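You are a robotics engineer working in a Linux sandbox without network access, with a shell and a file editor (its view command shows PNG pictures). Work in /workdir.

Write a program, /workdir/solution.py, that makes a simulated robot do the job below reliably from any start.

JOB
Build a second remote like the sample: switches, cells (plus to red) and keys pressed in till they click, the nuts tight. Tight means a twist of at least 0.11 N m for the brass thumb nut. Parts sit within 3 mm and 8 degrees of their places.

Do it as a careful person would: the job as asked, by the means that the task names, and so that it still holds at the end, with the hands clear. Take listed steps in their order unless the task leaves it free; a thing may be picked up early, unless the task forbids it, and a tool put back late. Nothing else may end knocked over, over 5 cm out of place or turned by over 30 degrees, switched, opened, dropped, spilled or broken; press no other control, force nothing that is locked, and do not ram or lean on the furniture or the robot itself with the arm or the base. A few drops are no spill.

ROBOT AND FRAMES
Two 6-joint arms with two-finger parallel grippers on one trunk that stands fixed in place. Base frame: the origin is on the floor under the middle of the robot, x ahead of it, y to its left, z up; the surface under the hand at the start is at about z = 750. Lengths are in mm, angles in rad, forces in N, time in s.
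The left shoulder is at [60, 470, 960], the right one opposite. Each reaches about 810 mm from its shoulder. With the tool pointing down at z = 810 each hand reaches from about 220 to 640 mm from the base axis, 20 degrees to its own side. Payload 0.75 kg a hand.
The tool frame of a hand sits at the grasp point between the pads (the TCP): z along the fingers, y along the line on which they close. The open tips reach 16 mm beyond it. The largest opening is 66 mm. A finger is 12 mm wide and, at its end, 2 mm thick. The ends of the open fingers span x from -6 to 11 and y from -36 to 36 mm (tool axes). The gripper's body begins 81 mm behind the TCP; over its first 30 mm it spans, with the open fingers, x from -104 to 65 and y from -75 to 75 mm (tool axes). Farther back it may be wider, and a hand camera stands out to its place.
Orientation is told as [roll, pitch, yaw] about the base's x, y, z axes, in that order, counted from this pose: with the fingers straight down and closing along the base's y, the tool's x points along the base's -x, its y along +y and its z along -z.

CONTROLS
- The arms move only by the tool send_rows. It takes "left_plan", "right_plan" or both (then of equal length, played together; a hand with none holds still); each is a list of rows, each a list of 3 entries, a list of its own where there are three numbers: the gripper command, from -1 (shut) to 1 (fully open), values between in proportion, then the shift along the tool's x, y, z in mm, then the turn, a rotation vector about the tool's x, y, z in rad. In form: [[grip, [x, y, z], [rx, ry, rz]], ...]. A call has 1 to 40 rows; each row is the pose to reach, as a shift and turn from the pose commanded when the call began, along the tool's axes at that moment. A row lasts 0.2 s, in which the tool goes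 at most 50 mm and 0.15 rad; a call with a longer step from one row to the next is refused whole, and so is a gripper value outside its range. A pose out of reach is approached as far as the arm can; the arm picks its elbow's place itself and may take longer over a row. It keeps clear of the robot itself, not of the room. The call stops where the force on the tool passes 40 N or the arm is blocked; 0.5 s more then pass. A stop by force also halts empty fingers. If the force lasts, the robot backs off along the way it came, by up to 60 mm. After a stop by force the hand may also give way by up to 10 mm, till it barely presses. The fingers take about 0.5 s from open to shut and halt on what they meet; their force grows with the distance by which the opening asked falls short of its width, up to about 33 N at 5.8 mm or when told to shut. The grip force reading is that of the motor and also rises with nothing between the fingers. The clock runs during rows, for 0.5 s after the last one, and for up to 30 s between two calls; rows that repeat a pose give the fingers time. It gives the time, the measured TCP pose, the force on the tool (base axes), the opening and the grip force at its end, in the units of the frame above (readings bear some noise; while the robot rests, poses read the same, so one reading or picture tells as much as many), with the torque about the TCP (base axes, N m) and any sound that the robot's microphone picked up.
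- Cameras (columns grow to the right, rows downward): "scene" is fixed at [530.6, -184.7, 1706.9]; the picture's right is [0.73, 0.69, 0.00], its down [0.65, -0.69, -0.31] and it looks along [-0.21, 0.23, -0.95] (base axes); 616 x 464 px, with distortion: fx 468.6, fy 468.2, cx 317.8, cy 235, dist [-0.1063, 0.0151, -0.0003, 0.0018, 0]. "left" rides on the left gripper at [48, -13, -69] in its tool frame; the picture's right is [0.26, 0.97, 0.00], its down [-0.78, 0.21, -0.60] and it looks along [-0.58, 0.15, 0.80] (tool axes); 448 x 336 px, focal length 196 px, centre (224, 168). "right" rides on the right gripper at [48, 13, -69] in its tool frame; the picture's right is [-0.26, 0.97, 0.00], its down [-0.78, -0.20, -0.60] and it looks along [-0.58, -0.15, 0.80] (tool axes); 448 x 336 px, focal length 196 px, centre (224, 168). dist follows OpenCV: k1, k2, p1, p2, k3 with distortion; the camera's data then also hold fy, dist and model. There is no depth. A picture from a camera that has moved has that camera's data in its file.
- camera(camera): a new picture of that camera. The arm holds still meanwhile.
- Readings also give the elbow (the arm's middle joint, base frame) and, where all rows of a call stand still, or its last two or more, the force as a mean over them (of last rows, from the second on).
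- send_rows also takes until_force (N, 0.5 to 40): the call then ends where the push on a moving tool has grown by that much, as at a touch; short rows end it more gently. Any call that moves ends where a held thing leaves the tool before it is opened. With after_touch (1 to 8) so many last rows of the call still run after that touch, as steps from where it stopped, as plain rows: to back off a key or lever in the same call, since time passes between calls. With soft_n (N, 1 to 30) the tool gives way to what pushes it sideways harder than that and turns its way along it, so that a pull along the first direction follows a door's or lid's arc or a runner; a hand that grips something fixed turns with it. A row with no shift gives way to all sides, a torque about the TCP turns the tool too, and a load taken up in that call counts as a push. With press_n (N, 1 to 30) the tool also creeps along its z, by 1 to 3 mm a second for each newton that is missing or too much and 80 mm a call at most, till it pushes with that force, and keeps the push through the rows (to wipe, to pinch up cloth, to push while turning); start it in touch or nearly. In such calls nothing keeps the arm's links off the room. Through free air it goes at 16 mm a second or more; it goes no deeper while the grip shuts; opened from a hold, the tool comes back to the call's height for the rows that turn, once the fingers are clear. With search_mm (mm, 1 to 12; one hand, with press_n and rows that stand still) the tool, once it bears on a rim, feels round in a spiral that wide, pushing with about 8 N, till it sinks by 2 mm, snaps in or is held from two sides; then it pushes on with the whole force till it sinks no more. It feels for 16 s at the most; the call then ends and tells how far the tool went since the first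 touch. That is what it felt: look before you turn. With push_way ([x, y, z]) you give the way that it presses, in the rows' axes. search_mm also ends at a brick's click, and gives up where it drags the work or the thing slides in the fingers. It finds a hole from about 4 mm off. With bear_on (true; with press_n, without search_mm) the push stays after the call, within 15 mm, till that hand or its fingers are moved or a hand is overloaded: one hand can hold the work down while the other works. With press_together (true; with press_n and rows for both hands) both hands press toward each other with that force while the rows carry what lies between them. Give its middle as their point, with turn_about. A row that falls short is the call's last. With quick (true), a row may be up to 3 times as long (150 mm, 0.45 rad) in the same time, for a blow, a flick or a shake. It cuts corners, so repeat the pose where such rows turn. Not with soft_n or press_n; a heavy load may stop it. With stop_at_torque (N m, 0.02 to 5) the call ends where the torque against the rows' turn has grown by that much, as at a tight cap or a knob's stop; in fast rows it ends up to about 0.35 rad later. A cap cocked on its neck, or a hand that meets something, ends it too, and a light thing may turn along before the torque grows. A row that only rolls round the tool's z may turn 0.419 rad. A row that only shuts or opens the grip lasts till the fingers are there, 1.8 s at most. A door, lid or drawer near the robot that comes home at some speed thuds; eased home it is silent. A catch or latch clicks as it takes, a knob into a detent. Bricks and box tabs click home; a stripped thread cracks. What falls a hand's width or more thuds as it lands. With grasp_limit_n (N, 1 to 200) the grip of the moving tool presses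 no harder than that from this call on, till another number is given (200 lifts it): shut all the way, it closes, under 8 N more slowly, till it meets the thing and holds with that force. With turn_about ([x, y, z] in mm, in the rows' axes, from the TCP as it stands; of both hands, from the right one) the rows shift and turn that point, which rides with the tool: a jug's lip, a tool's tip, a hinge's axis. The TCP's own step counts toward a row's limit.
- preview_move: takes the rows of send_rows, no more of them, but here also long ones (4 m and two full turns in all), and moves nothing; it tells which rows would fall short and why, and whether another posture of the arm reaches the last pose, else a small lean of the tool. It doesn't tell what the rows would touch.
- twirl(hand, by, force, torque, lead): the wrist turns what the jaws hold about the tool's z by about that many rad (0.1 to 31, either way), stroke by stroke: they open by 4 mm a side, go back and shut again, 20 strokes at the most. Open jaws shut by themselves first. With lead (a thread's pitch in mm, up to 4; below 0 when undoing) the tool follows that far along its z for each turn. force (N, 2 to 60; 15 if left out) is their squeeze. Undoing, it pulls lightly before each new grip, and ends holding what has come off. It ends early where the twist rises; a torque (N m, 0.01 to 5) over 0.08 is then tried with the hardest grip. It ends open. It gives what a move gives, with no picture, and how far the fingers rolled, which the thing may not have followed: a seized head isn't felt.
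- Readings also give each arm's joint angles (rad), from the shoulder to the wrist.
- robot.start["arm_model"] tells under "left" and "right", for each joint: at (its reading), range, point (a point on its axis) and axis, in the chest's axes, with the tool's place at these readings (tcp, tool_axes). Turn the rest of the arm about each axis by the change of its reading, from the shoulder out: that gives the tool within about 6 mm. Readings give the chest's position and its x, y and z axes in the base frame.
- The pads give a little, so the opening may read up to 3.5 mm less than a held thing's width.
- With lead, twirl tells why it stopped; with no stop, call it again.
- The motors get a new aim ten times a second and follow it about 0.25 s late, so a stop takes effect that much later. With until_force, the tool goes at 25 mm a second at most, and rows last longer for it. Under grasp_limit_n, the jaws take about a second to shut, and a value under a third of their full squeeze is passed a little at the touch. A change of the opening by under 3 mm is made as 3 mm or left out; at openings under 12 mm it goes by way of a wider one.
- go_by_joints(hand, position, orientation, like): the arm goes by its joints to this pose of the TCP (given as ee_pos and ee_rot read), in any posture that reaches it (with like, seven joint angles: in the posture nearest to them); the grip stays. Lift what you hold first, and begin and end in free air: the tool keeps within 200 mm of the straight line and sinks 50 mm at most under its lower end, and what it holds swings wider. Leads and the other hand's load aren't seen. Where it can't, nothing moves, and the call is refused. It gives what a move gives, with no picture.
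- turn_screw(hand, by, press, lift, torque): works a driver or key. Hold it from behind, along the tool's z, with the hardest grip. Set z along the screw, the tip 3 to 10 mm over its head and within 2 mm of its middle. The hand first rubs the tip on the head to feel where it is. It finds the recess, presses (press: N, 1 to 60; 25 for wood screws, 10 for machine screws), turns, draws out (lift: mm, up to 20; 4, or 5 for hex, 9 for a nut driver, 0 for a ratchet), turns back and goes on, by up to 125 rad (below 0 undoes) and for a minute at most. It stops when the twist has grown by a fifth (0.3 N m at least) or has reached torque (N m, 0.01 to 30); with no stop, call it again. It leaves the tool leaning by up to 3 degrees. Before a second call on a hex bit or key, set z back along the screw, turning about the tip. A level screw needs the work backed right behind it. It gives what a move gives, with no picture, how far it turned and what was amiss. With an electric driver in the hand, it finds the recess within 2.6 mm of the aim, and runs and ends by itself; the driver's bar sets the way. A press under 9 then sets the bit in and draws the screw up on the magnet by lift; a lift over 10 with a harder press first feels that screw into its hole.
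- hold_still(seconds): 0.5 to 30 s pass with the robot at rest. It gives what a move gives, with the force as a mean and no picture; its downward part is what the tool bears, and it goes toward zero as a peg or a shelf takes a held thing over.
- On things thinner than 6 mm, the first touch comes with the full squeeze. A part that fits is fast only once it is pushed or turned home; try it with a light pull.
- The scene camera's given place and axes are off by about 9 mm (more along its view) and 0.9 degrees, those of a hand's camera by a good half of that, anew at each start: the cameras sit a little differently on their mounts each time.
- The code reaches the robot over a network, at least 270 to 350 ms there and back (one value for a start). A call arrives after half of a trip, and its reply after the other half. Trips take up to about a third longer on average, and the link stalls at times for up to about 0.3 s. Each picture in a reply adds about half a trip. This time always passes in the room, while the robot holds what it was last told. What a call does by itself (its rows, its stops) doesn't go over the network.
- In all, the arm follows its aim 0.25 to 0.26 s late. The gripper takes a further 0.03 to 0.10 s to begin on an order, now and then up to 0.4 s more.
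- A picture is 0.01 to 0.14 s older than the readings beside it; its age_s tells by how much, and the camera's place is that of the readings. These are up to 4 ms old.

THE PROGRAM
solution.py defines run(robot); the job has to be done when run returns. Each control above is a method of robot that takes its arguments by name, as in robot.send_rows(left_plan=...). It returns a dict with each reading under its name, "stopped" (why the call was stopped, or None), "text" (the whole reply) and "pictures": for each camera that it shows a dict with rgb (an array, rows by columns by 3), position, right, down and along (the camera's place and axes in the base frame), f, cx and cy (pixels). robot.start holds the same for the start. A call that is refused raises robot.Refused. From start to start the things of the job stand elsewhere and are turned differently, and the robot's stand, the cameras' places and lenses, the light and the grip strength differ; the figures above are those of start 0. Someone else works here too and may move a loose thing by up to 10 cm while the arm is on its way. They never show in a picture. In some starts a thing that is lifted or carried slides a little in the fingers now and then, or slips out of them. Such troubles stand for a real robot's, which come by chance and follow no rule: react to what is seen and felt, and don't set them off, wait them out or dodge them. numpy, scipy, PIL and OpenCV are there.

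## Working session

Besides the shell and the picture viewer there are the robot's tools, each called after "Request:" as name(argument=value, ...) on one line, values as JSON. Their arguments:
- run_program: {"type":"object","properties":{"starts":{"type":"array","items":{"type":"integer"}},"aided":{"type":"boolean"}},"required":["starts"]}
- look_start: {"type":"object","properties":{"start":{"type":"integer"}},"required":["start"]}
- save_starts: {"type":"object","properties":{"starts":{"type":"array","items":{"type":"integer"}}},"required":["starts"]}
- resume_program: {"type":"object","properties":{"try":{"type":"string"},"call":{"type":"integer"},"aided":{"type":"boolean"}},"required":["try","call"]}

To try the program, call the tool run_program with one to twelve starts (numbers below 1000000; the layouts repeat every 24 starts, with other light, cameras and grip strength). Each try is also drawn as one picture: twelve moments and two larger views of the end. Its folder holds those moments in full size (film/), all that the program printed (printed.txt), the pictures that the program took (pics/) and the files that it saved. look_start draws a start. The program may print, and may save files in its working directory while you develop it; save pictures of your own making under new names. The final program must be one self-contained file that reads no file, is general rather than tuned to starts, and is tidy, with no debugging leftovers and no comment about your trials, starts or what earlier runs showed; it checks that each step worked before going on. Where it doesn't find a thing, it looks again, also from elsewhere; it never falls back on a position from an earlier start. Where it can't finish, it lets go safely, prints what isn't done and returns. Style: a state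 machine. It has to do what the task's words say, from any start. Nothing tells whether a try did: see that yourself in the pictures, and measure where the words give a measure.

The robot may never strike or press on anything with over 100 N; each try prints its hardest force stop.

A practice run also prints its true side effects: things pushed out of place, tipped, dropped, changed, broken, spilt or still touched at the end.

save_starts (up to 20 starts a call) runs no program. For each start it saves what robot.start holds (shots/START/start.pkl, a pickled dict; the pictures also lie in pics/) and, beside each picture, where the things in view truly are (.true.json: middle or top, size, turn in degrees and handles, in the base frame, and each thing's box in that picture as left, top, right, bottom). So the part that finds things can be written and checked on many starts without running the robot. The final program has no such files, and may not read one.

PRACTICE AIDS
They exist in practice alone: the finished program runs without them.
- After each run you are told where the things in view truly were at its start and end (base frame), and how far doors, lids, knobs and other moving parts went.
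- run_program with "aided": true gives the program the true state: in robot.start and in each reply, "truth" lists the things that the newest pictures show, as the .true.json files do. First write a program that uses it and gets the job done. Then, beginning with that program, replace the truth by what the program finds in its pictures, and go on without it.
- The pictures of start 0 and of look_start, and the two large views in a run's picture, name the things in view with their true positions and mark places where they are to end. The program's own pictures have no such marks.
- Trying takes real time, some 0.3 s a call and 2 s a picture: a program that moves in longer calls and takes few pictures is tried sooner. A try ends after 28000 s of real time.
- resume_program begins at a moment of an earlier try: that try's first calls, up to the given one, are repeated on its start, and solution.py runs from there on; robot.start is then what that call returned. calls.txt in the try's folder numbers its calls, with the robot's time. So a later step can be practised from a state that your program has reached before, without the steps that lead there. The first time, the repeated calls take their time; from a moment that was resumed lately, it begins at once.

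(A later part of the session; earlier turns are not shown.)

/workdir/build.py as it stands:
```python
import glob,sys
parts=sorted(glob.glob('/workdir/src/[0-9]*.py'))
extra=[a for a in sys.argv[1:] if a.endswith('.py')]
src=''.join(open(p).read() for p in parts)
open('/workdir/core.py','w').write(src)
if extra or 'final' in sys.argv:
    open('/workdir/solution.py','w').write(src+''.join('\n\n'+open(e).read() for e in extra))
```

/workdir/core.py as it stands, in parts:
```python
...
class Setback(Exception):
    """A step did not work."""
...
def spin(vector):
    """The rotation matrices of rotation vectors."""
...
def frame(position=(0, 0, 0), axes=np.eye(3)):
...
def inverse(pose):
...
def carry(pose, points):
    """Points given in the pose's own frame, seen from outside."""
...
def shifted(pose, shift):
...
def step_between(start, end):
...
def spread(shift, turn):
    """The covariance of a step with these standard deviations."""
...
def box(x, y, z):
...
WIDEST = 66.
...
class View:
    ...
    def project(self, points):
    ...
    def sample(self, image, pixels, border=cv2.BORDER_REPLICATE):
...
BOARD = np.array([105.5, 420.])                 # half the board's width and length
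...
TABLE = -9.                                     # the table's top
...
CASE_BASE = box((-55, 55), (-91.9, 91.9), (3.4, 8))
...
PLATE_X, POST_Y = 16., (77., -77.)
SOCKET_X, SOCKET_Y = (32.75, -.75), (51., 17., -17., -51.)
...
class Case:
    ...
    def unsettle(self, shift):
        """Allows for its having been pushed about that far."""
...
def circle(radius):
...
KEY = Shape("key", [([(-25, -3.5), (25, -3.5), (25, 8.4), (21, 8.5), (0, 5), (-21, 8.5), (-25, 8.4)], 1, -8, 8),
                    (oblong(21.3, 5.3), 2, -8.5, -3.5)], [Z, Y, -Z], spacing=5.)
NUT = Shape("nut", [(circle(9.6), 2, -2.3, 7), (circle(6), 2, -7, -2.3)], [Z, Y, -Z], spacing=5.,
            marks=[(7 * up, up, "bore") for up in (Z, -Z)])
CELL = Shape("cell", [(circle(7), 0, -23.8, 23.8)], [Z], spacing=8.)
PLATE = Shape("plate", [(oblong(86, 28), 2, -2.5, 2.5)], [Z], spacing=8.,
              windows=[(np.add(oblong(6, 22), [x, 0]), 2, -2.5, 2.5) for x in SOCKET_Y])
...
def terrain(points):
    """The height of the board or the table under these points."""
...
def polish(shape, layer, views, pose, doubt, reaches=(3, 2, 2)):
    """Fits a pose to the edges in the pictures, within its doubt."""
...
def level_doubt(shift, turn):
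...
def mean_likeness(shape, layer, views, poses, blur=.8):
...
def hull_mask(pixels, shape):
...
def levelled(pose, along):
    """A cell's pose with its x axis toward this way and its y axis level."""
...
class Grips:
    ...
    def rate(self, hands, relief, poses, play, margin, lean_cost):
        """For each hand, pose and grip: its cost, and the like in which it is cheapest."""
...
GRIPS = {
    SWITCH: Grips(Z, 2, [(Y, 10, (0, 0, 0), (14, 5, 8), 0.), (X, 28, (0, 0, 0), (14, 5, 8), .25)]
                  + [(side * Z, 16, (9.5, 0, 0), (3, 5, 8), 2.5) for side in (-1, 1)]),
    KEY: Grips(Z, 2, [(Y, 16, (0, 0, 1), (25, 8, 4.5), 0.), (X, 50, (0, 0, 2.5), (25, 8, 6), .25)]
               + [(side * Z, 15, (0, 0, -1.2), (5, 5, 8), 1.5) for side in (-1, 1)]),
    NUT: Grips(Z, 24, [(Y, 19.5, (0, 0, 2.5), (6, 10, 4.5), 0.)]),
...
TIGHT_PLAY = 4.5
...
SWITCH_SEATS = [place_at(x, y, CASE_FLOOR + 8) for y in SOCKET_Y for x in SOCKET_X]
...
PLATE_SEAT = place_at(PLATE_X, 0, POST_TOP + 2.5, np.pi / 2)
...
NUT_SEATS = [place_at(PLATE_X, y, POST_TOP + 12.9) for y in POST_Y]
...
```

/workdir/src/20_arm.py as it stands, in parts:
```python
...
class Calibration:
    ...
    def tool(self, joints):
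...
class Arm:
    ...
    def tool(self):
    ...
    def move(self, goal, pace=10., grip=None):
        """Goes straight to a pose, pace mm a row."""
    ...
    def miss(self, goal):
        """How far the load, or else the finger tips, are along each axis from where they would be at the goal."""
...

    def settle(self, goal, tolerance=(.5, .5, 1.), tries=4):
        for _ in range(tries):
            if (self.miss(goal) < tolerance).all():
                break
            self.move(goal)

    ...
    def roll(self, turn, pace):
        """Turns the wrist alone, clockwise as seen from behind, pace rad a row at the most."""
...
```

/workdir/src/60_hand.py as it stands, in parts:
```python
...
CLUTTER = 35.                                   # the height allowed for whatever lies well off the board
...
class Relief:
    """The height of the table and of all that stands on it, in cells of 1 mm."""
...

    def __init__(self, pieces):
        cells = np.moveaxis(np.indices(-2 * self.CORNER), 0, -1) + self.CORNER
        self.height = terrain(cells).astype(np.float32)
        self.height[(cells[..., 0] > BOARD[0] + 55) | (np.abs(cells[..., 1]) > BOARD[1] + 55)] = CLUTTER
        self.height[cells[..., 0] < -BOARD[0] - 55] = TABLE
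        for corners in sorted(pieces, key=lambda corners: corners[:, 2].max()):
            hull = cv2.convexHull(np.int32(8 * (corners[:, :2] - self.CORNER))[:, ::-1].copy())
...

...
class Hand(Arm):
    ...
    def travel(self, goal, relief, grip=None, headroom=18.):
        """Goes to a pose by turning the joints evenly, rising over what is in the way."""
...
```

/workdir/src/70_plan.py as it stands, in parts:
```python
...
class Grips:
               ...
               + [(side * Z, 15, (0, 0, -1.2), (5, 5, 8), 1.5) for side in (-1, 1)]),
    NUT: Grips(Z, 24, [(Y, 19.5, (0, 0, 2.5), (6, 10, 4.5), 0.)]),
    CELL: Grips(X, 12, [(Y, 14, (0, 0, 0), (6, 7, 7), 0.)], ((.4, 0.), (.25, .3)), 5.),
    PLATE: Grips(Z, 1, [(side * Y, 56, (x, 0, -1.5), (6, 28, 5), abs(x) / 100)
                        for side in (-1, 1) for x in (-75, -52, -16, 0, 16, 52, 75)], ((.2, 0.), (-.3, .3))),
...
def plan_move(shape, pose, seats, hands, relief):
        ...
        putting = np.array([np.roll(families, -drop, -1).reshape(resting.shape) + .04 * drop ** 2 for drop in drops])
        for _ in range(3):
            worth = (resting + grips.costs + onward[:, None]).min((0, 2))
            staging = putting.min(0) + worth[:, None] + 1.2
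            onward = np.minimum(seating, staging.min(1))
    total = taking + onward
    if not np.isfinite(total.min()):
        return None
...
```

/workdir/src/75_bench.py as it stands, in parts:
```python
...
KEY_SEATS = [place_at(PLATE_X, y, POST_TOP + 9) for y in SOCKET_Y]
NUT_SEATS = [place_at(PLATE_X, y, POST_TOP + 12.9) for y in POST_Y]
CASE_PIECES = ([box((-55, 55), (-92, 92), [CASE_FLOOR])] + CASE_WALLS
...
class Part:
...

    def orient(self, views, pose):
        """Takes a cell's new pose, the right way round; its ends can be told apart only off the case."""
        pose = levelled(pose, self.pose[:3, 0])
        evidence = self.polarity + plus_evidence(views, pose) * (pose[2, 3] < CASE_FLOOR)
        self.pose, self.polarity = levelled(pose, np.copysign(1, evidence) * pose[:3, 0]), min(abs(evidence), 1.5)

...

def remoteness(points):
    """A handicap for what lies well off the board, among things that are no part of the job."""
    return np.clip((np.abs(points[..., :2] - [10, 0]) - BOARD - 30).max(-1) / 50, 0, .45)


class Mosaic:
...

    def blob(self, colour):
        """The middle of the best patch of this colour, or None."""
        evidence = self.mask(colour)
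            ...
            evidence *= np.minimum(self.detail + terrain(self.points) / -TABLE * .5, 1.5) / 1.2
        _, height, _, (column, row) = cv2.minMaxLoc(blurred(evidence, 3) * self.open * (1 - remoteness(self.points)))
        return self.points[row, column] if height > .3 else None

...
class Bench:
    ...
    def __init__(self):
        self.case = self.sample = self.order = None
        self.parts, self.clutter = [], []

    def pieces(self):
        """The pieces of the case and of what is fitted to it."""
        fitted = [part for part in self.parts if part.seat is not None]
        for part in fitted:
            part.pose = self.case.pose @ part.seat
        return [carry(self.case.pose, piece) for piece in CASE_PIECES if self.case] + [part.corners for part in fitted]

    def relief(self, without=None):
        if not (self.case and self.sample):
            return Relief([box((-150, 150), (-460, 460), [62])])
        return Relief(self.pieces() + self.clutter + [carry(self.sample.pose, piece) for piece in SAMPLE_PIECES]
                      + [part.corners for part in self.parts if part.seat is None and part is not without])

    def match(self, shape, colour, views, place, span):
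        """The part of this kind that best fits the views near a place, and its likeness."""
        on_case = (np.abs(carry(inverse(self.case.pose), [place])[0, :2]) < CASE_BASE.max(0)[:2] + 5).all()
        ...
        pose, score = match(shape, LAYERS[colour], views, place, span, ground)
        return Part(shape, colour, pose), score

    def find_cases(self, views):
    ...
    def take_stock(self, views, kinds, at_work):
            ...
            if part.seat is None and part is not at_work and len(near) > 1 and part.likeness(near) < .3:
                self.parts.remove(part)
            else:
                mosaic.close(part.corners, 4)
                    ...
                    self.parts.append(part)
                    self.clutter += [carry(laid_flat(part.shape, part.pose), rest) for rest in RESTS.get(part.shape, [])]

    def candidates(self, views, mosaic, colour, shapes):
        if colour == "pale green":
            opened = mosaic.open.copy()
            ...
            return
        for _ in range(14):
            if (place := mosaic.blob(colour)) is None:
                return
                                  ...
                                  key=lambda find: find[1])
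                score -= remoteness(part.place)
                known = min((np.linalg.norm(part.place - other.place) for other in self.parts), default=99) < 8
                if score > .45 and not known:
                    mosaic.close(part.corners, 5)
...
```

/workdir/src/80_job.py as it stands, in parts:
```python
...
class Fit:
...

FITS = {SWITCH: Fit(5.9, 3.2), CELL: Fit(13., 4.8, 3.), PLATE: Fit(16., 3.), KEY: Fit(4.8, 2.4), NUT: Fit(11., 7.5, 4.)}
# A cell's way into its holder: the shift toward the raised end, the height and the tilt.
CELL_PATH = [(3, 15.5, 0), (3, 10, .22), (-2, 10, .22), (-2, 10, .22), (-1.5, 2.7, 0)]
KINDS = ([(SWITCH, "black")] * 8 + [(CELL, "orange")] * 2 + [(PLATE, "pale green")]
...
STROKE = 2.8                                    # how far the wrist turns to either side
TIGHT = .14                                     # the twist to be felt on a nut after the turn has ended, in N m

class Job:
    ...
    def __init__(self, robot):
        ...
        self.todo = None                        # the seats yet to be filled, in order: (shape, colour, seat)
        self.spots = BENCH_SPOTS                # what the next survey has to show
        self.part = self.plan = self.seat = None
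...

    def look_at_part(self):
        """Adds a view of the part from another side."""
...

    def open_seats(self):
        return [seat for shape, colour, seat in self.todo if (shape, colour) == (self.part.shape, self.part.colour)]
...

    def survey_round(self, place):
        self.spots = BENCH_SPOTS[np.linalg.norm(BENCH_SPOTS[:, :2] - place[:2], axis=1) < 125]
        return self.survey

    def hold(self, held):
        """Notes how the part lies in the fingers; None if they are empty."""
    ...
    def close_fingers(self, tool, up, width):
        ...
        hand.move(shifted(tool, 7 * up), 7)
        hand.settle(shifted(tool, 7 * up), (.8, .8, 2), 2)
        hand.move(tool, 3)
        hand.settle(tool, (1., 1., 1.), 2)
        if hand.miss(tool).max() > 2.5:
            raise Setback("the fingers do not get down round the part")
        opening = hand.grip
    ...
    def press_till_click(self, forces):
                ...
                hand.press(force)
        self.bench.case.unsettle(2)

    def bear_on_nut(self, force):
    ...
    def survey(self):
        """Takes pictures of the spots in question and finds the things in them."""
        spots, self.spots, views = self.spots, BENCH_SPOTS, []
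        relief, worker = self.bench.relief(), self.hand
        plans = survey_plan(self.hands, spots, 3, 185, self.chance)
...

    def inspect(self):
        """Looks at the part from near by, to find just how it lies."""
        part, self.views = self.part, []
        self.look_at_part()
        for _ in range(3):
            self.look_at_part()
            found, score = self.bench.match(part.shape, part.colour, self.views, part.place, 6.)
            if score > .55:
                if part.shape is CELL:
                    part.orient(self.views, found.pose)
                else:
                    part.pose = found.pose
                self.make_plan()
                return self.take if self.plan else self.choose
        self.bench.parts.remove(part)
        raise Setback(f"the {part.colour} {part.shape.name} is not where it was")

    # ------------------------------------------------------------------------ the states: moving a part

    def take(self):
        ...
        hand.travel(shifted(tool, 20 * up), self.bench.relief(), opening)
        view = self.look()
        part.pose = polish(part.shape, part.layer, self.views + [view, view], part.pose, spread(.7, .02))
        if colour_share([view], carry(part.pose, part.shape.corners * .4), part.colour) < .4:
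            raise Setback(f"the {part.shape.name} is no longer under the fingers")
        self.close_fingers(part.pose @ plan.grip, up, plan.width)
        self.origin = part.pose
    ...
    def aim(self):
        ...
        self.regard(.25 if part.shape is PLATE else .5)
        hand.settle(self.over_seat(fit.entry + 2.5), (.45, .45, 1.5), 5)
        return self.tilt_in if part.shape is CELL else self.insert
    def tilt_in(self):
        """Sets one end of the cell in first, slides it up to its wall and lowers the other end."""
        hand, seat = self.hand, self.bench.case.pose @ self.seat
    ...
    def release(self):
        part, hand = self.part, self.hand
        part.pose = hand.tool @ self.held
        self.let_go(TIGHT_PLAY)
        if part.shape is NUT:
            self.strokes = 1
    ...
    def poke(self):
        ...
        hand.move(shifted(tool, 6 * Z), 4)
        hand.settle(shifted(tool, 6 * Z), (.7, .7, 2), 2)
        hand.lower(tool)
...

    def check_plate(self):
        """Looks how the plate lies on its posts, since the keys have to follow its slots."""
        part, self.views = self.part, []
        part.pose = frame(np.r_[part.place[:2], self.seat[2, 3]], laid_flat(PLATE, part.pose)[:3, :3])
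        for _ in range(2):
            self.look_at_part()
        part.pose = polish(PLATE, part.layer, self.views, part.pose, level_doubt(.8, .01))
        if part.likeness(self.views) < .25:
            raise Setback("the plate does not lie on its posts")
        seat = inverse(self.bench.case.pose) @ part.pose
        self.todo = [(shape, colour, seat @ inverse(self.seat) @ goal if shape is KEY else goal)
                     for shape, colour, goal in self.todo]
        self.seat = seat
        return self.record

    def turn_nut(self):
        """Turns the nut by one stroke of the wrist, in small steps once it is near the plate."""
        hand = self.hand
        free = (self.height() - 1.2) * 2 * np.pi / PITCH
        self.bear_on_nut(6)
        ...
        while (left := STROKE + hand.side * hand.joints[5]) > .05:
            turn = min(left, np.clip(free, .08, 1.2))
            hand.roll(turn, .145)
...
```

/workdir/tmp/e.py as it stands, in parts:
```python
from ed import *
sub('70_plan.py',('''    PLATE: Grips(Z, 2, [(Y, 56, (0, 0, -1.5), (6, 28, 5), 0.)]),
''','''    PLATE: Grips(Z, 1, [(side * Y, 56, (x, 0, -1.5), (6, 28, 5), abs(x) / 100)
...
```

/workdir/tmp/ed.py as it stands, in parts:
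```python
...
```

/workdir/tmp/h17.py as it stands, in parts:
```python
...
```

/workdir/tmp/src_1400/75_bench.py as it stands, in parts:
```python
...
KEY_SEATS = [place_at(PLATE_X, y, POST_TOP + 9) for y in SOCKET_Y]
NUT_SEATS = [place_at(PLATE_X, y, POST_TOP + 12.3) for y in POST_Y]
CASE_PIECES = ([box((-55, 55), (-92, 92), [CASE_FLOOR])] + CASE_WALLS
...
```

```bash
cd /workdir; cp -r src tmp/src_1520; cd tmp; cat > e1.py <<'EOF'
from ed import *
# settle
sub('20_arm.py',('''    def settle(self, goal, tolerance=(.5, .5, 1.), tries=4):
        for _ in range(tries):
            if (self.miss(goal) < tolerance).all():
                break''','''    def settle(self, goal, tolerance):
        """Goes to the pose again till it is near enough, asking a little less each time."""
        for attempt in range(6):
            if (self.miss(goal) < np.multiply(tolerance, 1 + .2 * attempt)).all():
                break'''))
sub('80_job.py',('''        hand.settle(shifted(tool, 7 * up), (.8, .8, 2), 2)
        hand.move(tool, 3)
        hand.settle(tool, (1., 1., 1.), 2)
        if hand.miss(tool).max() > 2.5:
''','''        hand.settle(shifted(tool, 7 * up), (.8, .8, 2))
        hand.move(tool, 3)
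        hand.settle(tool, (1, 1, 1))
        if hand.miss(tool)[:2].max() > 2.5 or hand.tool[2, 3] > tool[2, 3] + 3:
'''),('(.45, .45, 1.5), 5)','(.4, .4, 1.5))'),('(.7, .7, 2), 2)','(.7, .7, 2))'),
('CELL_PATH = [(3, 15.5, 0), (3, 10, .22), (-2, 10, .22), (-2, 10, .22), (-1.5, 2.7, 0)]',
 'CELL_PATH = [(3, 15.5, 0), (3, 11.5, .13), (-2.5, 11.5, .13), (-5, 6, .13)]'),
('CELL: Fit(13., 4.8, 3.)','CELL: Fit(13., 8.3, 3.)'),
('''        """Sets one end of the cell in first, slides it up to its wall and lowers the other end."""''',
 '''        """Sets one end of the cell in first, and holds it against its wall while the other end sinks."""'''),
('''        self.bench.case.unsettle(2)
        if self.height() > FITS[CELL].inside:''','''        self.bench.case.unsettle(3)
        if self.height() > FITS[CELL].inside:'''),
('free = (self.height() - 1.2)','free = (self.height() - 1.6)'),('np.clip(free, .08, 1.2)','np.clip(free, .11, 1.2)'),
('''        for _ in range(3):
            self.hand.roll(.025, .145)
            twists.append(self.hand.twist)
        if np.mean(twists[1:]) < TIGHT:
            return self.turn_nut
''','''        while len(twists) < 3 or len(twists) < 10 and np.mean(twists[-3:]) < TIGHT + .04:
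            self.hand.roll(.03, .145)
            twists.append(self.hand.twist)
        if max(np.mean(twists[-3:]), np.mean(twists[-5:])) < TIGHT:
            return self.turn_nut
'''),('TIGHT = .14 ','TIGHT = .15 '),
)
sub('75_bench.py',('POST_TOP + 12.9','POST_TOP + 12.3'))
sub('70_plan.py',('abs(x) / 100','abs(x) / 70'))
EOF
python3 e1.py; cd ..; grep -n "settle(" src/*.py; python3 build.py; python3 tmp/h17.py 022_start3; cat tmp/dv.py
```

```text
src/20_arm.py:209:    def settle(self, goal, tolerance):
src/40_board.py:43:        self.unsettle(1)
src/40_board.py:45:    def unsettle(self, shift):
src/60_hand.py:141:            case.unsettle(.6)
src/80_job.py:113:        hand.settle(shifted(tool, 7 * up), (.8, .8, 2))
src/80_job.py:115:        hand.settle(tool, (1, 1, 1))
src/80_job.py:148:        self.bench.case.unsettle(2)
src/80_job.py:160:        case.unsettle(2)
src/80_job.py:178:        case.unsettle(3)
src/80_job.py:327:        hand.settle(self.over_seat(fit.entry + 2.5), (.4, .4, 1.5))
src/80_job.py:338:        self.bench.case.unsettle(3)
src/80_job.py:350:        self.bench.case.unsettle(1.5)
src/80_job.py:387:        hand.settle(shifted(tool, 6 * Z), (.7, .7, 2))
[16.46  1.74 31.01] [-0.    0.   -1.57]
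import sys,pickle,glob,time,io;sys.path.insert(0,'/workdir');sys.path.insert(0,'/workdir/tmp')
from core import *
import core
from mos import mosaic
np.set_printoptions(precision=2,suppress=True,linewidth=200)
SHAPES={s.name:s for s in(SWITCH,KEY,NUT,CELL,PLATE)}
def rdir(run): return sorted(glob.glob(f'/workdir/runs/{run}*'))[0] if not glob.glob(f'/workdir/runs/{run}') else f'/workdir/runs/{run}'
def load(run): return pickle.load(open(rdir(run)+'/log.pkl','rb'))
def notes(L,tag): return [d for k,t,d in L if k=='note' and t==tag]
class Dummy:
    def __init__(s,L): s.start=L[0][2]
def states(run): return pickle.load(open(rdir(run)+'/states.pkl','rb'))
def thaw(data,robot=None):
    class U(pickle.Unpickler):
        def persistent_load(s,k): return robot if k=='robot' else getattr(core,k.split()[-1])
    return U(io.BytesIO(data)).load()
def pic(L,idx,hand):
    p=L[idx][2]['pictures'][hand]; return dict(p,rgb=cv2.imdecode(p['rgb'],1))
def mkview(L,d):
    v=View(pic(L,d['idx'],d['hand']),d['mount'])
    for piece,side in itertools.product(FINGER,(-1,1)): v.cover(on_finger(piece,side,d['opening']))
    v.pose=d['pose'];balance(v);v.d=d;v.tool=v.pose@inverse(d['mount']);v.board_marks,v.case_marks=d['marks'];return v
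def looks(L,f=lambda d:True): return [mkview(L,d) for d in notes(L,'look') if f(d)]
def big(v,k=2,gamma=1.):
    return cv2.resize((255*(v.rgb/255)**gamma).astype(np.uint8),None,fx=k,fy=k,interpolation=cv2.INTER_CUBIC)
def dots(im,uv,k,col=(255,0,0),r=1):
    for p in uv:
        if abs(p).max()<3000: cv2.circle(im,(int((p[0]*k-.5)*8),int((p[1]*k-.5)*8)),int(r*8),col,-1,cv2.LINE_AA,3)
def draw_shape(im,v,shape,P,k,col=(255,0,255)):
    o,c=facing(shape,v,P[None]);p=v.project(carry(P,shape.points));dots(im,p[(o[0]!=0)|(c[0]>.3)],k,col)
def draw_case(im,v,case,k):
    P=[box((x-14,x+14),(y-5,y+5),[SOCKET_RIM]) for x in SOCKET_X for y in SOCKET_Y]+[np.array([[PLATE_X,y,STUD_TOP] for y in POST_Y])]
    for p in P:
        p=carry(case,p)
        if ((p-v.position)@v.pose[:3,2]).min()>10: dots(im,v.project(p),k,(255,0,0))
def crop(im,c,k,w,h):
    x,y=np.int32(np.array(c)*k);im=np.pad(im,((h,h),(w,w),(0,0)));x=int(np.clip(x,0,im.shape[1]-2*w));y=int(np.clip(y,0,im.shape[0]-2*h));return im[y+h-h//2:y+h+h//2,x+w-w//2:x+w+w//2]
def origin(L):
    T=L[0][2].get('truth')
    return np.array([t['centre'] for t in T if 'plate' in t['name']][0])+[-60,220,-11] if T else None
```

View /workdir/tmp/a.png

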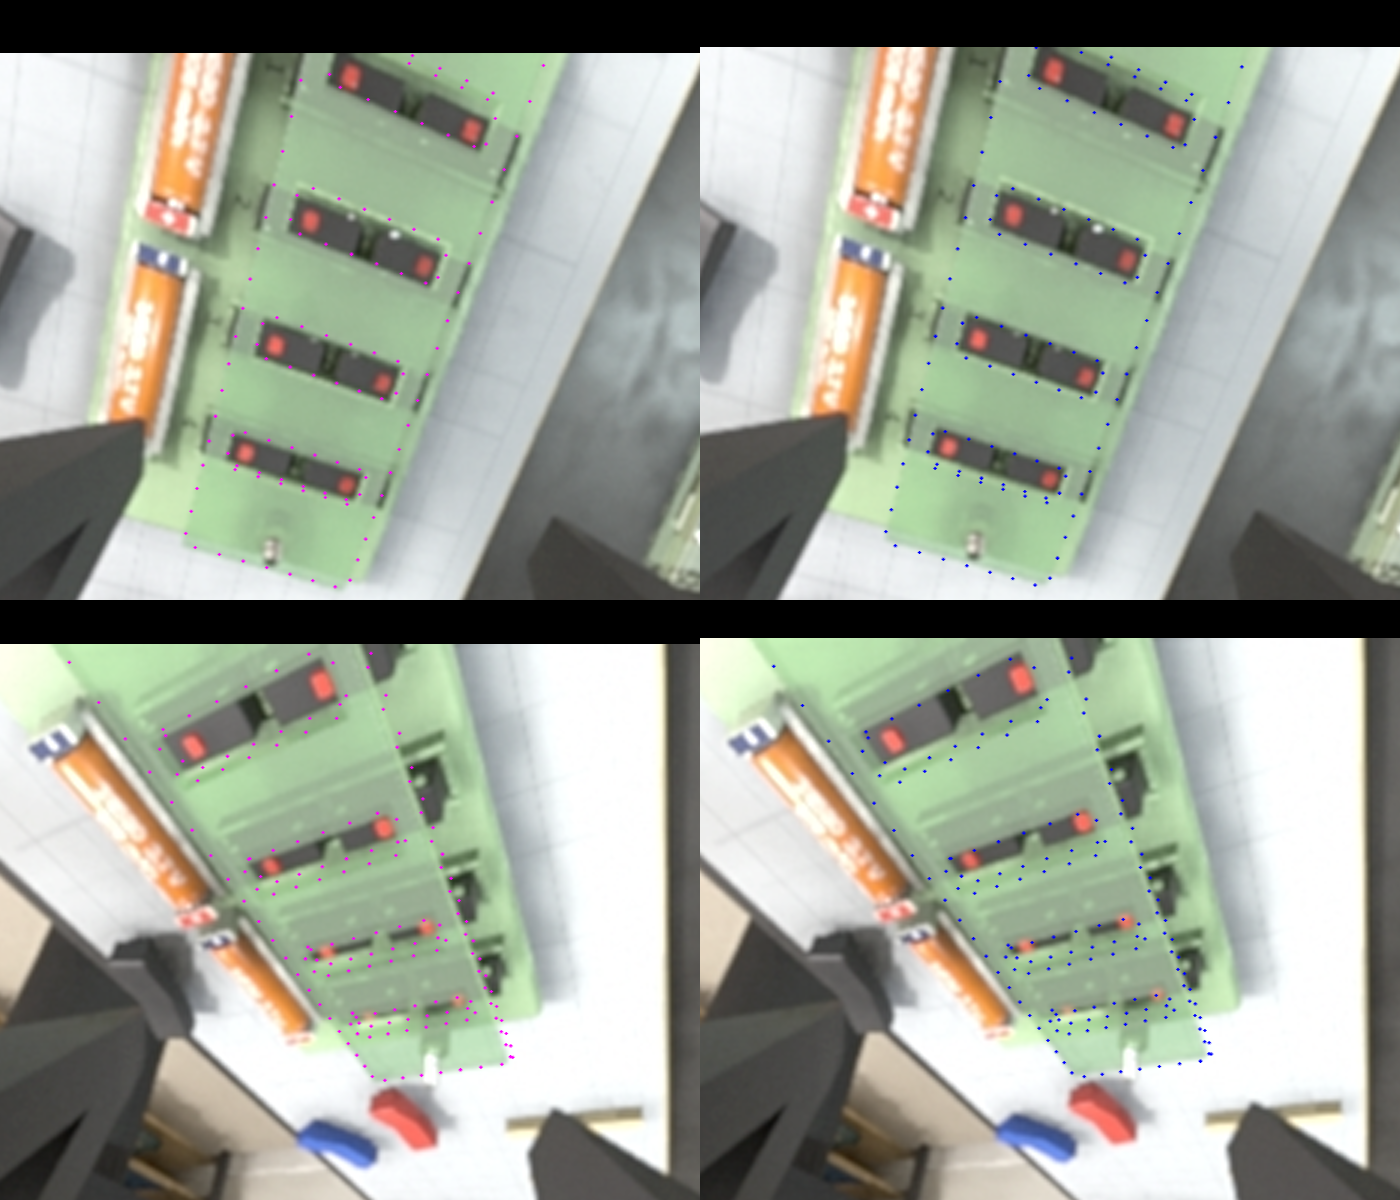

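```bash
cd /workdir; cat > tmp/h27.py <<'EOF'
from dv import *
ims=[];lab=[]
for run in sorted(glob.glob('/workdir/runs/0[12][0-9]_*')):
  run=run.split('/')[-1]
  if run<'016':continue
  try:S=states(run)
  except Exception: continue
  if not any(s[1]=='check_plate' for s in S[:-1]):continue
  L=load(run)
  for i,(n,st,data) in enumerate(S[:-1]):
    if st=='check_plate':
        j=thaw(S[i+1][2]);V=looks(L,lambda d:n<d['n']<=S[i+1][0]);j0=thaw(data)
        if len(V)<2: continue
        case=j.bench.case.pose;nom=case@PLATE_SEAT
        def rel(P):
            s=step_between(nom,P)[[0,1,5]];s[2]=((s[2]+np.pi/2)%np.pi-np.pi/2)*77;return s
        lk=mean_likeness(PLATE,'pale green',V,nom[None])[0]
        for v in V:
            shape=v.free.shape
            m=~hull_mask(v.project(carry(case,CASE_BASE*[1.03,1.02,1])),shape)
            for seat in SWITCH_SEATS: m|=hull_mask(v.project(carry(case@seat,box((-13,13),(-4,4),(0,7.5)))),shape)
            v.free=v.free&m
        P=polish(PLATE,'pale green',V,nom,level_doubt(.8,.01))
        each=[rel(polish(PLATE,'pale green',[v],nom,level_doubt(.8,.01))) for v in V]
        print(run,'lk %.2f'%lk,'release',rel(j0.part.pose),'old',rel(case@j.seat),'new',rel(P),'each',*each)
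        keys=[]
        for m,st2,d2 in S[i:]:
            if st2=='release':
                k=thaw(d2)
                if k.part.shape is KEY:
                    q=inverse(k.bench.case.pose)@k.hand.tool@k.held;y=min(SOCKET_Y,key=lambda y:abs(y-q[1,3]));keys.append(q[:2,3]-[PLATE_X,y])
        if keys: print('    keys',*keys)
        for v in V:
            im=big(v,3,.8);im[cv2.resize(v.free,None,fx=3,fy=3,interpolation=cv2.INTER_NEAREST)==0]//=np.uint8(2);draw_shape(im,v,PLATE,P,3,(255,0,255));ims.append(crop(im,v.project(P[:3,3]),3,500,500));lab.append(run)
mosaic(ims[-12:],4,'tmp/a.png',labels=lab[-12:])
EOF
python3 tmp/h27.py
```

```text
021_start0 lk 0.43 release [1.33 0.04 0.17] old [ 0.1  -0.67  0.25] new [-0.16 -0.55  0.09] each [-0.06 -0.43  0.05] [-0.19 -0.31  0.  ]
    keys [ 0.06 -0.26] [ 0.98 -0.73] [-0.25 -0.16]
022_start0 lk 0.59 release [ 0.2   0.12 -0.35] old [ 0.3  -0.06 -0.2 ] new [ 0.23 -0.15 -0.02] each [-0.1   0.14  0.07] [ 0.13 -0.34 -0.06]
    keys [0.11 0.52]
022_start3 lk 0.46 release [0.51 1.35 0.08] old [0.47 1.74 0.06] new [0.1  0.14 0.23] each [ 0.13 -0.13 -0.03] [0.07 0.17 0.22]
022_start4 lk 0.77 release [0.11 0.32 0.24] old [0.05 0.24 0.14] new [-0.1   0.17  0.01] each [ 0.15  0.33 -0.02] [-0.1   0.09  0.02]
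    keys [-0.12  0.89] [-0.43 -1.12] [-0.79 -0.74] [-0.04  0.52]
022_start5 lk 0.65 release [ 0.31 -0.91 -0.31] old [ 0.41 -0.96  0.03] new [ 0.03 -0.44  0.04] each [ 0.02 -0.56 -0.01] [ 0.08 -0.27  0.12]
    keys [ 1.29 -1.43] [ 0.28 -0.28] [-0.38 -0.01] [0.38 0.28]
022_start7 lk 0.46 release [ 0.15 -0.28  0.15] old [ 0.34 -0.41  0.08] new [-0.05 -0.21  0.04] each [ 0.13 -0.16  0.05] [-0.18 -0.25 -0.12]
```

View /workdir/tmp/a.png

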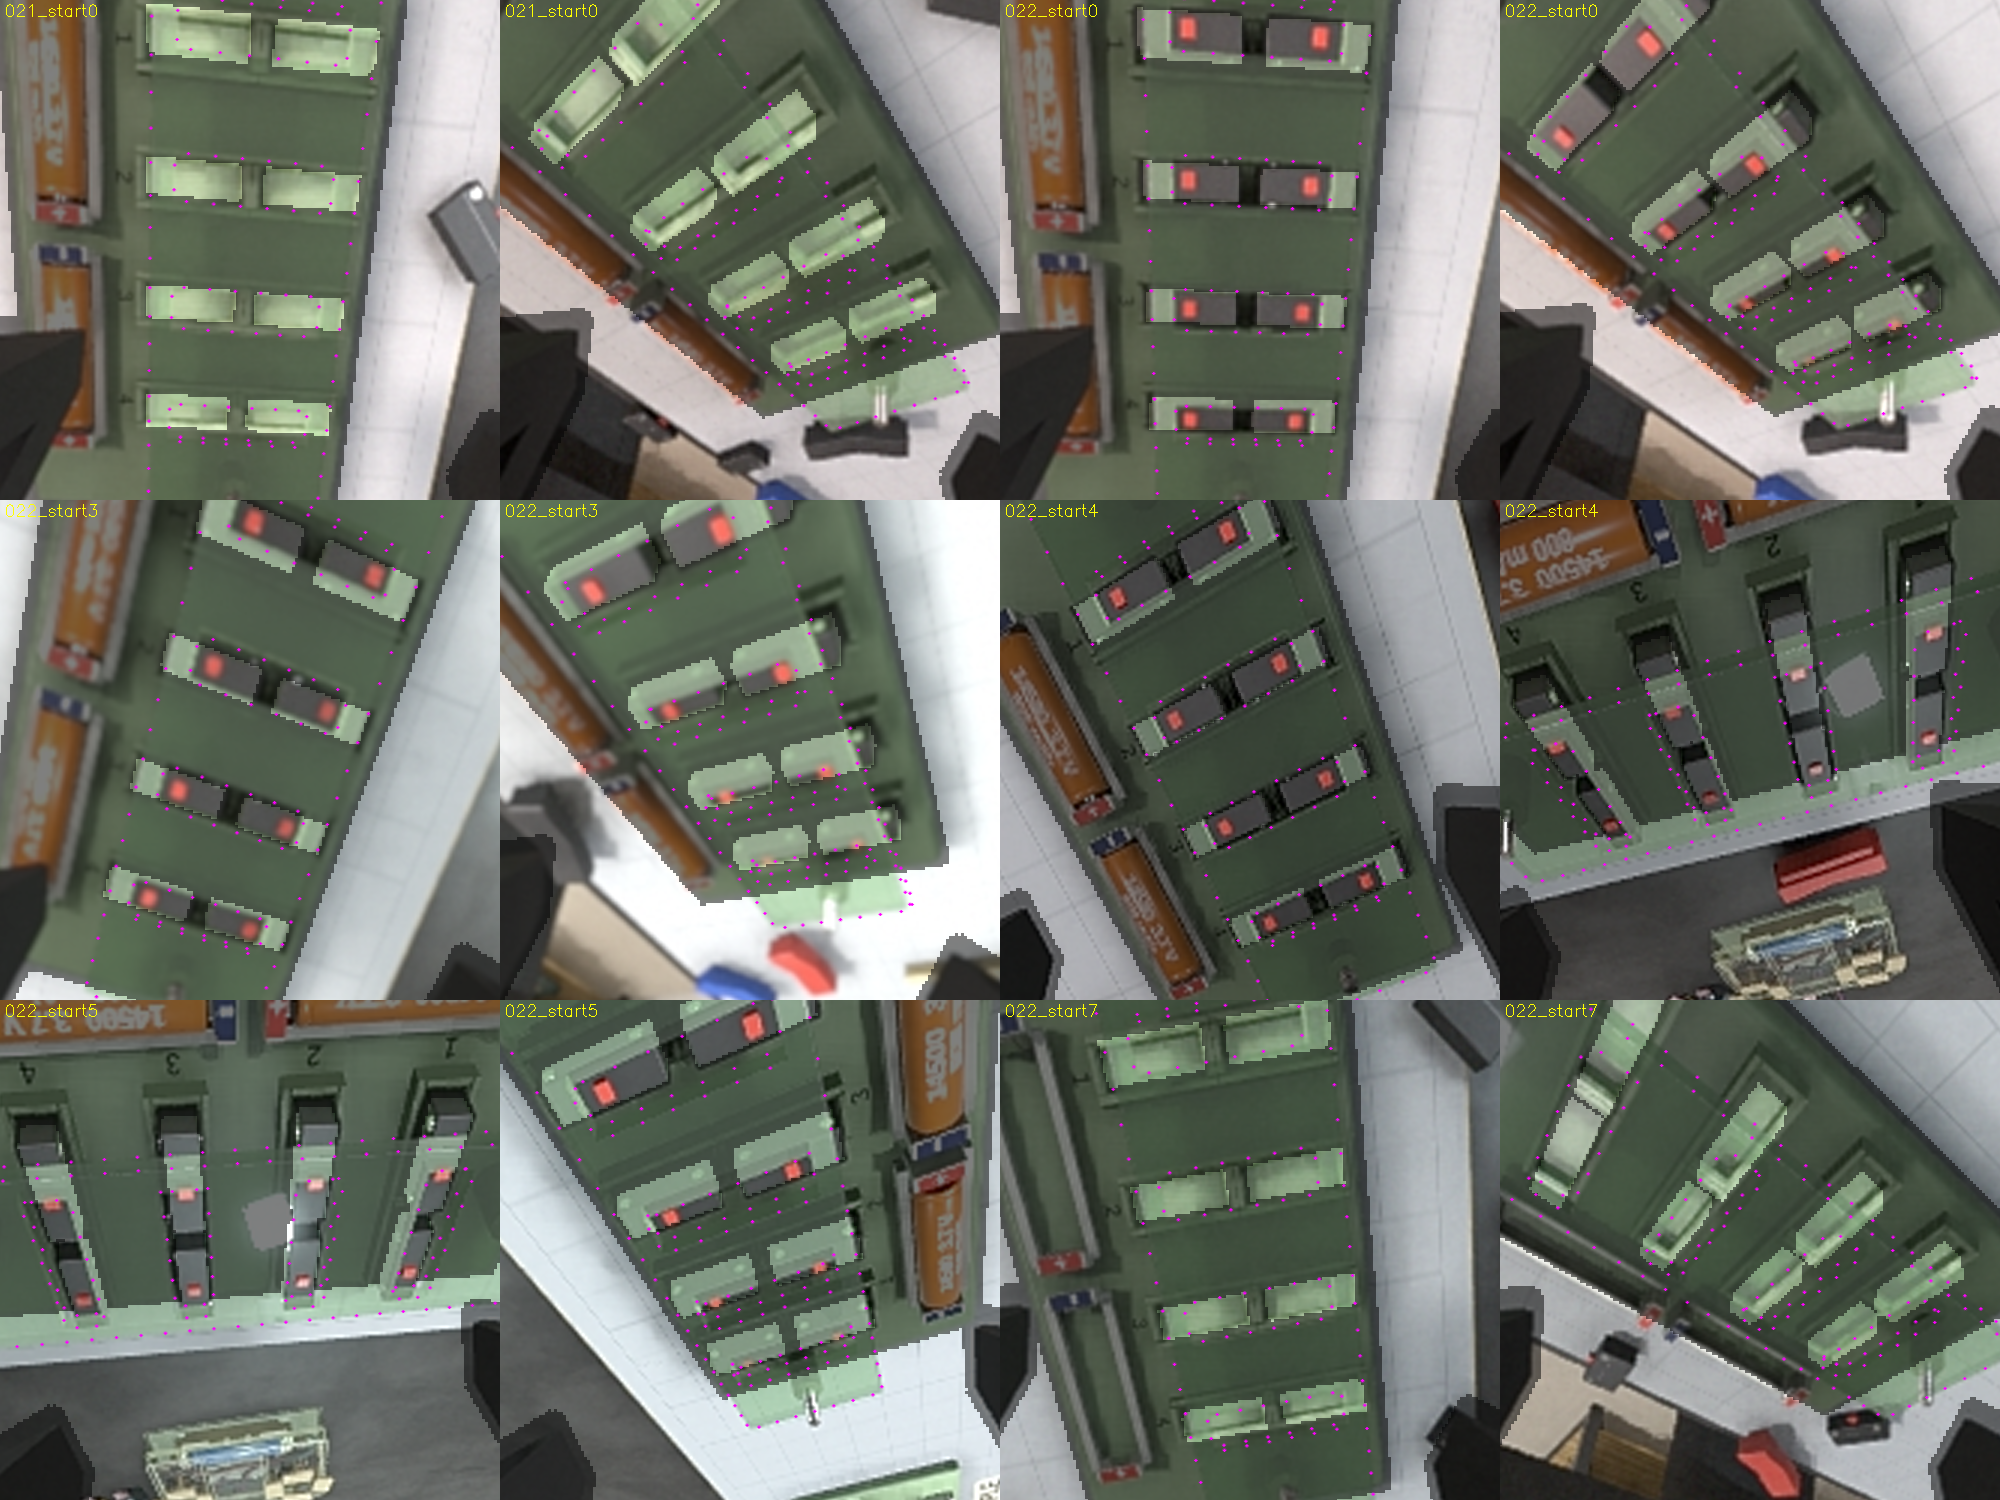

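```bash
cd /workdir/tmp; cat > e2.py <<'EOF'
from ed import *
between('80_job.py','    def check_plate(self):','    def turn_nut(self):','''    def check_plate(self):
        """Looks how the plate lies on its posts, since the keys have to follow its slots."""
        part, self.views = self.part, []
        part.pose = self.bench.case.pose @ self.seat
        for _ in range(2):
            self.look_at_part(140)
        case = self.bench.case.pose
        part.pose = case @ self.seat
        if part.likeness(self.views) < .25:
            raise Setback("the plate does not lie on its posts")
        for view in self.views:
            view.free &= plain_background(view, case)
        seat = inverse(case) @ polish(PLATE, part.layer, self.views, part.pose, level_doubt(.8, .01))
        self.todo = [(shape, colour, seat @ inverse(self.seat) @ goal if shape is KEY else goal)
                     for shape, colour, goal in self.todo]
        self.seat = seat
        return self.record

''')
between('80_job.py','    def look_at_part(self):','    def open_seats','''    def look_at_part(self, distance):
        """Adds a view of the part from another side."""
        part, relief = self.part, self.bench.relief()
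        tool = self.hand.vantage(part.place, relief, self.views, distance, part.pose[:3, 0] * (part.shape is CELL))
        self.hand.travel(tool, relief, WIDEST)
        self.views.append(self.look())

    def match_part(self, span):
        """Moves the part to the pose near by that the views show best. Gives by how much that is better."""
        part, views = self.part, self.views[::-1]
        found, score = self.bench.match(part.shape, part.colour, views, part.place, span)
        gain = score - part.likeness(views)
        if gain <= 0 or self.bench.knows(found.place, part):
            return 0
        part.pose = levelled(found.pose, part.pose[:3, 0]) if part.shape is CELL else found.pose
        return gain

''')
between('80_job.py','    def survey_round(self, place):','    def hold(','''    def survey_round(self, place):
        self.spots = spots_round(place)
        return self.survey

''')
between('80_job.py','    def inspect(self):','    # ------------------------------------------------------------------------ the states: moving','''    def inspect(self):
        """Looks at the part from near by, and from more sides while it is not plain just how it lies."""
        part, self.views = self.part, []
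        self.look_at_part(max(125, 2 * part.shape.radius))
        for distance, enough in ((125, .95), (100, .88), (100, .6)):
            self.look_at_part(max(distance, 2 * part.shape.radius))
            for span in (6, 16):
                self.match_part(span)
                if part.likeness(self.views) > .95:
                    break
            if part.likeness(self.views) > enough:
                if part.shape is CELL:
                    part.orient(self.views)
                self.make_plan()
                return self.take if self.plan else self.choose
        self.bench.lose(part)
        raise Setback(f"the {part.colour} {part.shape.name} is not where it was")

''')
sub('80_job.py',('''        view = self.look()
        part.pose = polish(part.shape, part.layer, self.views + [view, view], part.pose, spread(.7, .02))
        if colour_share([view], carry(part.pose, part.shape.corners * .4), part.colour) < .4:
            raise Setback(f"the {part.shape.name} is no longer under the fingers")
''','''        self.views.append(view := self.look())
        part.pose = polish(part.shape, part.layer, self.views + [view], part.pose, spread(.7, .02))
        if part.likeness([view]) < .3:
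            raise Setback(f"the {part.shape.name} is no longer under the fingers")
        if part.likeness(self.views) < .95 and self.match_part(6) > .06:
            self.make_plan()
            return self.take if self.plan else self.choose
'''),
('''        spots, self.spots, views = self.spots, BENCH_SPOTS, []
''','''        spots = np.vstack([BENCH_SPOTS, *map(spots_round, self.bench.haunts)]) if self.spots is None else self.spots
        self.spots, views = None, []
'''),
("        self.spots = BENCH_SPOTS                # what the next survey has to show","        self.spots = None                       # what the next survey has to show, if not the whole bench"),
('''            self.bench.parts.remove(part)
            return self.survey_round(hand.tool[:3, 3])''','''            part.pose = hand.tool
            self.bench.lose(part)
            return self.survey_round(part.place)'''),
)
sub('75_bench.py',('''    def orient(self, views, pose):
        """Takes a cell's new pose, the right way round; its ends can be told apart only off the case."""
        pose = levelled(pose, self.pose[:3, 0])
''','''    def orient(self, views):
        """Turns a cell's pose the right way round; its ends can be told apart only off the case."""
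        pose = levelled(self.pose, self.pose[:3, 0])
'''),
('''def remoteness(points):
    """A handicap for what lies well off the board, among things that are no part of the job."""
    return np.clip((np.abs(points[..., :2] - [10, 0]) - BOARD - 30).max(-1) / 50, 0, .45)
''','''def spots_round(place):
    """The spots to which a part may have rolled or been moved."""
    spots = np.r_[place[:2], 0] + box(*[np.arange(-125, 126, 25)] * 2, [0])
    return spots[(np.linalg.norm(spots[:, :2] - place[:2], axis=1) < 130) & (spots[:, 0] > BENCH_SPOTS[:, 0].min())]


def plain_background(view, case):
    """The pixels in which the clear plate lies before the board or before a switch, not before the case."""
    plain = ~hull_mask(view.project(carry(case, CASE_BASE * 1.03)), view.free.shape)
    for seat in SWITCH_SEATS:
        plain |= hull_mask(view.project(carry(case @ seat, box((-13, 13), (-4, 4), (0, 7.5)))), view.free.shape)
    return plain
'''),
('''    def blob(self, colour):
        """The middle of the best patch of this colour, or None."""''','''    def blob(self, colour, handicap):
        """The middle of the best patch of this colour, or None."""'''),
('(1 - remoteness(self.points))','(1 - handicap)'),
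('''        self.parts, self.clutter = [], []
''','''        self.parts, self.clutter = [], []
        self.haunts = []                        # where parts that are missing were last seen

    def lose(self, part):
        if part in self.parts:
            self.parts.remove(part)
            self.haunts.append(part.place)

    def knows(self, place, but=None):
        return any(np.linalg.norm(place - part.place) < 8 for part in self.parts if part is not but)

    def remoteness(self, points):
        """A handicap for what lies well off the board, among things that are no part of the job."""
        off_board = (np.abs(points[..., :2] - [10, 0]) - BOARD - 30).max(-1)
        off_haunts = [np.maximum(np.linalg.norm((points - haunt)[..., :2], axis=-1) - 100, 7) for haunt in self.haunts]
        return np.clip(np.min([off_board] + off_haunts, 0) / 50, 0, .45)
'''),
('''                self.parts.remove(part)
            else:''','''                self.lose(part)
            else:'''),
('''        return Relief(self.pieces() + self.clutter + [carry(self.sample.pose, piece) for piece in SAMPLE_PIECES]
                      + [part.corners for part in self.parts if part.seat is None and part is not without])
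''','''        loose = [part for part in self.parts if part.seat is None]
        return Relief(self.pieces() + self.clutter + [carry(self.sample.pose, piece) for piece in SAMPLE_PIECES]
                      + [part.corners for part in loose if part is not without], [part.place for part in loose])
'''),
('''        return Part(shape, colour, pose), score
''','''        if shape is PLATE:                      # it goes on the way round that it lies
            pose = pose @ frame(axes=spin(np.pi * Z * (pose[:3, 0] @ self.case.pose[:3, 1] < 0)))
            pose = pose @ frame(axes=spin(np.pi * X * (pose[2, 2] < 0)))
        return Part(shape, colour, pose), score
'''),
('''            if (place := mosaic.blob(colour)) is None:''','''            if (place := mosaic.blob(colour, handicap)) is None:'''),
('''        for _ in range(14):
''','''        handicap = self.remoteness(mosaic.points)
        for _ in range(14):
'''),
('''                score -= remoteness(part.place)
                known = min((np.linalg.norm(part.place - other.place) for other in self.parts), default=99) < 8
                if score > .45 and not known:''','''                score -= self.remoteness(part.place)
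                if score > .45 and not self.knows(part.place):'''),
('''for rest in RESTS.get(part.shape, [])]
''','''for rest in RESTS.get(part.shape, [])]
        if not +missing:
            self.haunts = []
'''),
)
sub('60_hand.py',('''    def __init__(self, pieces):
        cells = np.moveaxis(np.indices(-2 * self.CORNER), 0, -1) + self.CORNER
        self.height = terrain(cells).astype(np.float32)
        self.height[(cells[..., 0] > BOARD[0] + 55) | (np.abs(cells[..., 1]) > BOARD[1] + 55)] = CLUTTER
        self.height[cells[..., 0] < -BOARD[0] - 55] = TABLE
''','''    def __init__(self, pieces, clearings=()):
        x, y = np.ogrid[self.CORNER[0]:-self.CORNER[0], self.CORNER[1]:-self.CORNER[1]]
        cluttered = np.uint8((x > BOARD[0] + 55) | (np.abs(y) > BOARD[1] + 55) & (x > -BOARD[0] - 55))
        for place in clearings:
            cv2.circle(cluttered, np.int32(place[:2] - self.CORNER)[::-1], 55, 0, -1)
        self.height = np.where(cluttered, np.float32(CLUTTER), np.float32(TABLE))
        self.height[(np.abs(x) < BOARD[0] - 1) & (np.abs(y) < BOARD[1] - 1)] = 0
'''))
EOF
python3 e2.py; cd ..; python3 build.py; grep -n "look_at_part()" src/*; time python3 tmp/dry.py nut 6
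```

```text
6 N:r N:NONE
real	0m4.113s
user	0m3.710s
sys	0m0.588s
```

```bash
cd /workdir; cat > tmp/h28.py <<'EOF'
from dry import *
hands,b=setup(6)
for p in b.parts: print(p.shape.name,p.colour,p.place,p.pose[2,:3])
nuts=sorted([p for p in b.parts if p.shape is NUT],key=lambda p:np.linalg.norm(p.place))
b.parts=nuts
for p in nuts:
    g=GRIPS[NUT]
    w,_=g.rate(hands,b.relief(p),p.pose[None],TIGHT_PLAY,1,2.)
    f,_=g.rate(hands,b.relief(p),shifted(b.case.pose@np.array(NUT_SEATS),4*Z),TIGHT_PLAY,0,12.)
    print(p.place,w.min((1,2)),f.min(2))
EOF
python3 tmp/h28.py
```

```text
plate pale green [  60. -220.   11.] [0. 0. 1.]
switch black [115.   108.    -0.13] [ 0.    0.79 -0.62]
switch black [128. -33.  -4.] [0. 1. 0.]
switch black [120. 157.  -4.] [0. 1. 0.]
switch black [-83. -49.   5.] [0. 1. 0.]
switch black [-81. 290.   5.] [0. 1. 0.]
switch black [119.  25.  -4.] [0. 1. 0.]
switch black [-79. 234.   5.] [0. 1. 0.]
switch black [-86. 196.   5.] [0. 1. 0.]
cell orange [  65. -365.    7.] [0. 0. 1.]
cell orange [  17. -365.    7.] [0. 0. 1.]
nut brass [-116.  -150.     0.6] [0. 1. 0.]
nut brass [ -40. -160.    7.] [0. 0. 1.]
key blue [ -52.  -197.     8.5] [0. 0. 1.]
key red [-47.  178.    8.5] [0. 0. 1.]
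key green [ 130. -163.   -1.] [0. 1. 0.]
[ -40. -160.    7.] [0.01 0.  ] [[0.   0.  ]
 [2.67 0.02]]
[-116.  -150.     0.6] [inf inf] [[0.   0.  ]
 [2.67 0.02]]
```

```bash
cd /workdir/tmp; cat > e3.py <<'EOF'
from ed import *
sub('70_plan.py',('''    NUT: Grips(Z, 24, [(Y, 19.5, (0, 0, 2.5), (6, 10, 4.5), 0.)]),
''','''    NUT: Grips(Z, 24, [(Y, 19.5, (0, 0, 2.5), (6, 10, 4.5), 0.)]
               + [(side * Z, 14, (0, 0, 0), (5, 5, 7), 2.5) for side in (-1, 1)]),
'''))
EOF
python3 e3.py; cd ..; python3 build.py; (time python3 tmp/dry.py nut,plate,key > tmp/dry1.txt) 2>&1 | grep real & (time python3 tmp/dry.py switch > tmp/dry2.txt ) 2>&1 | grep real; wait; cat tmp/dry1.txt tmp/dry2.txt
```

```text
real	5m51.309s
real	8m1.014s
0 P:l75/0.17 K:l K:rl K:rl N:r N:rl
1 P:r-16/0.26 K:l K:l K:r N:r N:rl
2 P:r-16/0.17 K:l K:rl K:r N:r N:rl
3 P:l52/0.17 K:l K:l K:rl N:l N:rl
4 P:r-52/0.17 K:lll K:r K:rl N:r N:rl
5 P:r-52/0.26 K:l K:r K:rl N:r N:rl
6 P:r-16/0.26 K:l K:l K:rll N:r N:rll
7 P:l-0/0.09 K:l K:l K:rl N:l N:rl
8 P:r-75/0.26 K:l K:rl K:rl N:r N:rl
9 P:r-16/0.26 K:l K:l K:r N:r N:rl
10 P:r-75/0.44 K:l K:l K:rl N:r N:rl
11 P:r-52/0.26 K:r K:rl K:rl N:r N:rl
12 P:r-75/0.26 K:l K:rl K:rl N:r N:rll
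13 P:l75/0.17 K:lll K:rl K:rl N:ll N:rl
14 P:l-0/0.09 K:l K:l K:rl N:l N:rl
15 P:r-52/0.26 K:lll K:l K:r N:r N:rl
16 P:l52/0.17 K:l K:l K:rl N:l N:l
17 P:r-16/0.17 K:l K:r K:rl N:r N:rl
18 P:r-75/0.26 K:rl K:rl K:rl N:r N:rl
19 P:r-16/0.17 K:rl K:r K:r N:r N:rl
20 P:l0/0.00 K:l K:l K:rl N:rl N:rrl
21 P:l75/0.17 K:l K:l K:l N:rl N:rl
22 P:r-52/0.17 K:r K:rl K:rl N:r N:rl
23 P:l52/0.17 K:l K:l K:l N:rl N:rl
0 S:lll S:lll S:rrl S:ll S:ll S:l S:ll S:ll
1 S:lll S:lll S:ll S:ll S:lll S:lll S:lll S:lll
2 S:ll S:r S:ll S:lr S:lll S:ll S:ll S:lll
3 S:ll S:ll S:lll S:lll S:ll S:ll S:lll S:lll
4 S:ll S:ll S:ll S:ll S:lll S:rl S:ll S:lr
5 S:rrl S:lll S:rl S:ll S:lll S:lll S:ll S:ll
6 S:rl S:lll S:ll S:lll S:ll S:lll S:lll S:lll
7 S:ll S:ll S:ll S:ll S:lll S:ll S:lll S:lll
8 S:ll S:ll S:ll S:ll S:lll S:ll S:ll S:lll
9 S:lll S:ll S:ll S:lll S:ll S:ll S:ll S:ll
10 S:ll S:lll S:ll S:ll S:ll S:ll S:lll S:ll
11 S:ll S:ll S:ll S:ll S:lll S:lll S:ll S:ll
12 S:lll S:ll S:lll S:ll S:ll S:lll S:ll S:ll
13 S:lll S:lll S:lll S:ll S:lll S:ll S:lll S:ll
14 S:ll S:lll S:lll S:ll S:ll S:ll S:ll S:lll
15 S:lll S:lll S:ll S:ll S:rl S:ll S:ll S:ll
16 S:lll S:ll S:ll S:ll S:ll S:ll S:ll S:lll
17 S:lll S:lr S:ll S:NONE S:lll S:lll S:ll S:llr
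18 S:ll S:ll S:ll S:ll S:ll S:ll S:ll S:lll
19 S:rr S:ll S:ll S:ll S:ll S:ll S:ll S:llr
20 S:lll S:ll S:lll S:lll S:lll S:ll S:lrl S:lll
21 S:ll S:lll S:ll S:ll S:ll S:ll S:ll S:ll
22 S:ll S:lll S:ll S:ll S:ll S:ll S:l S:lr
23 S:ll S:lll S:ll S:ll S:ll S:lll S:ll S:lll
```

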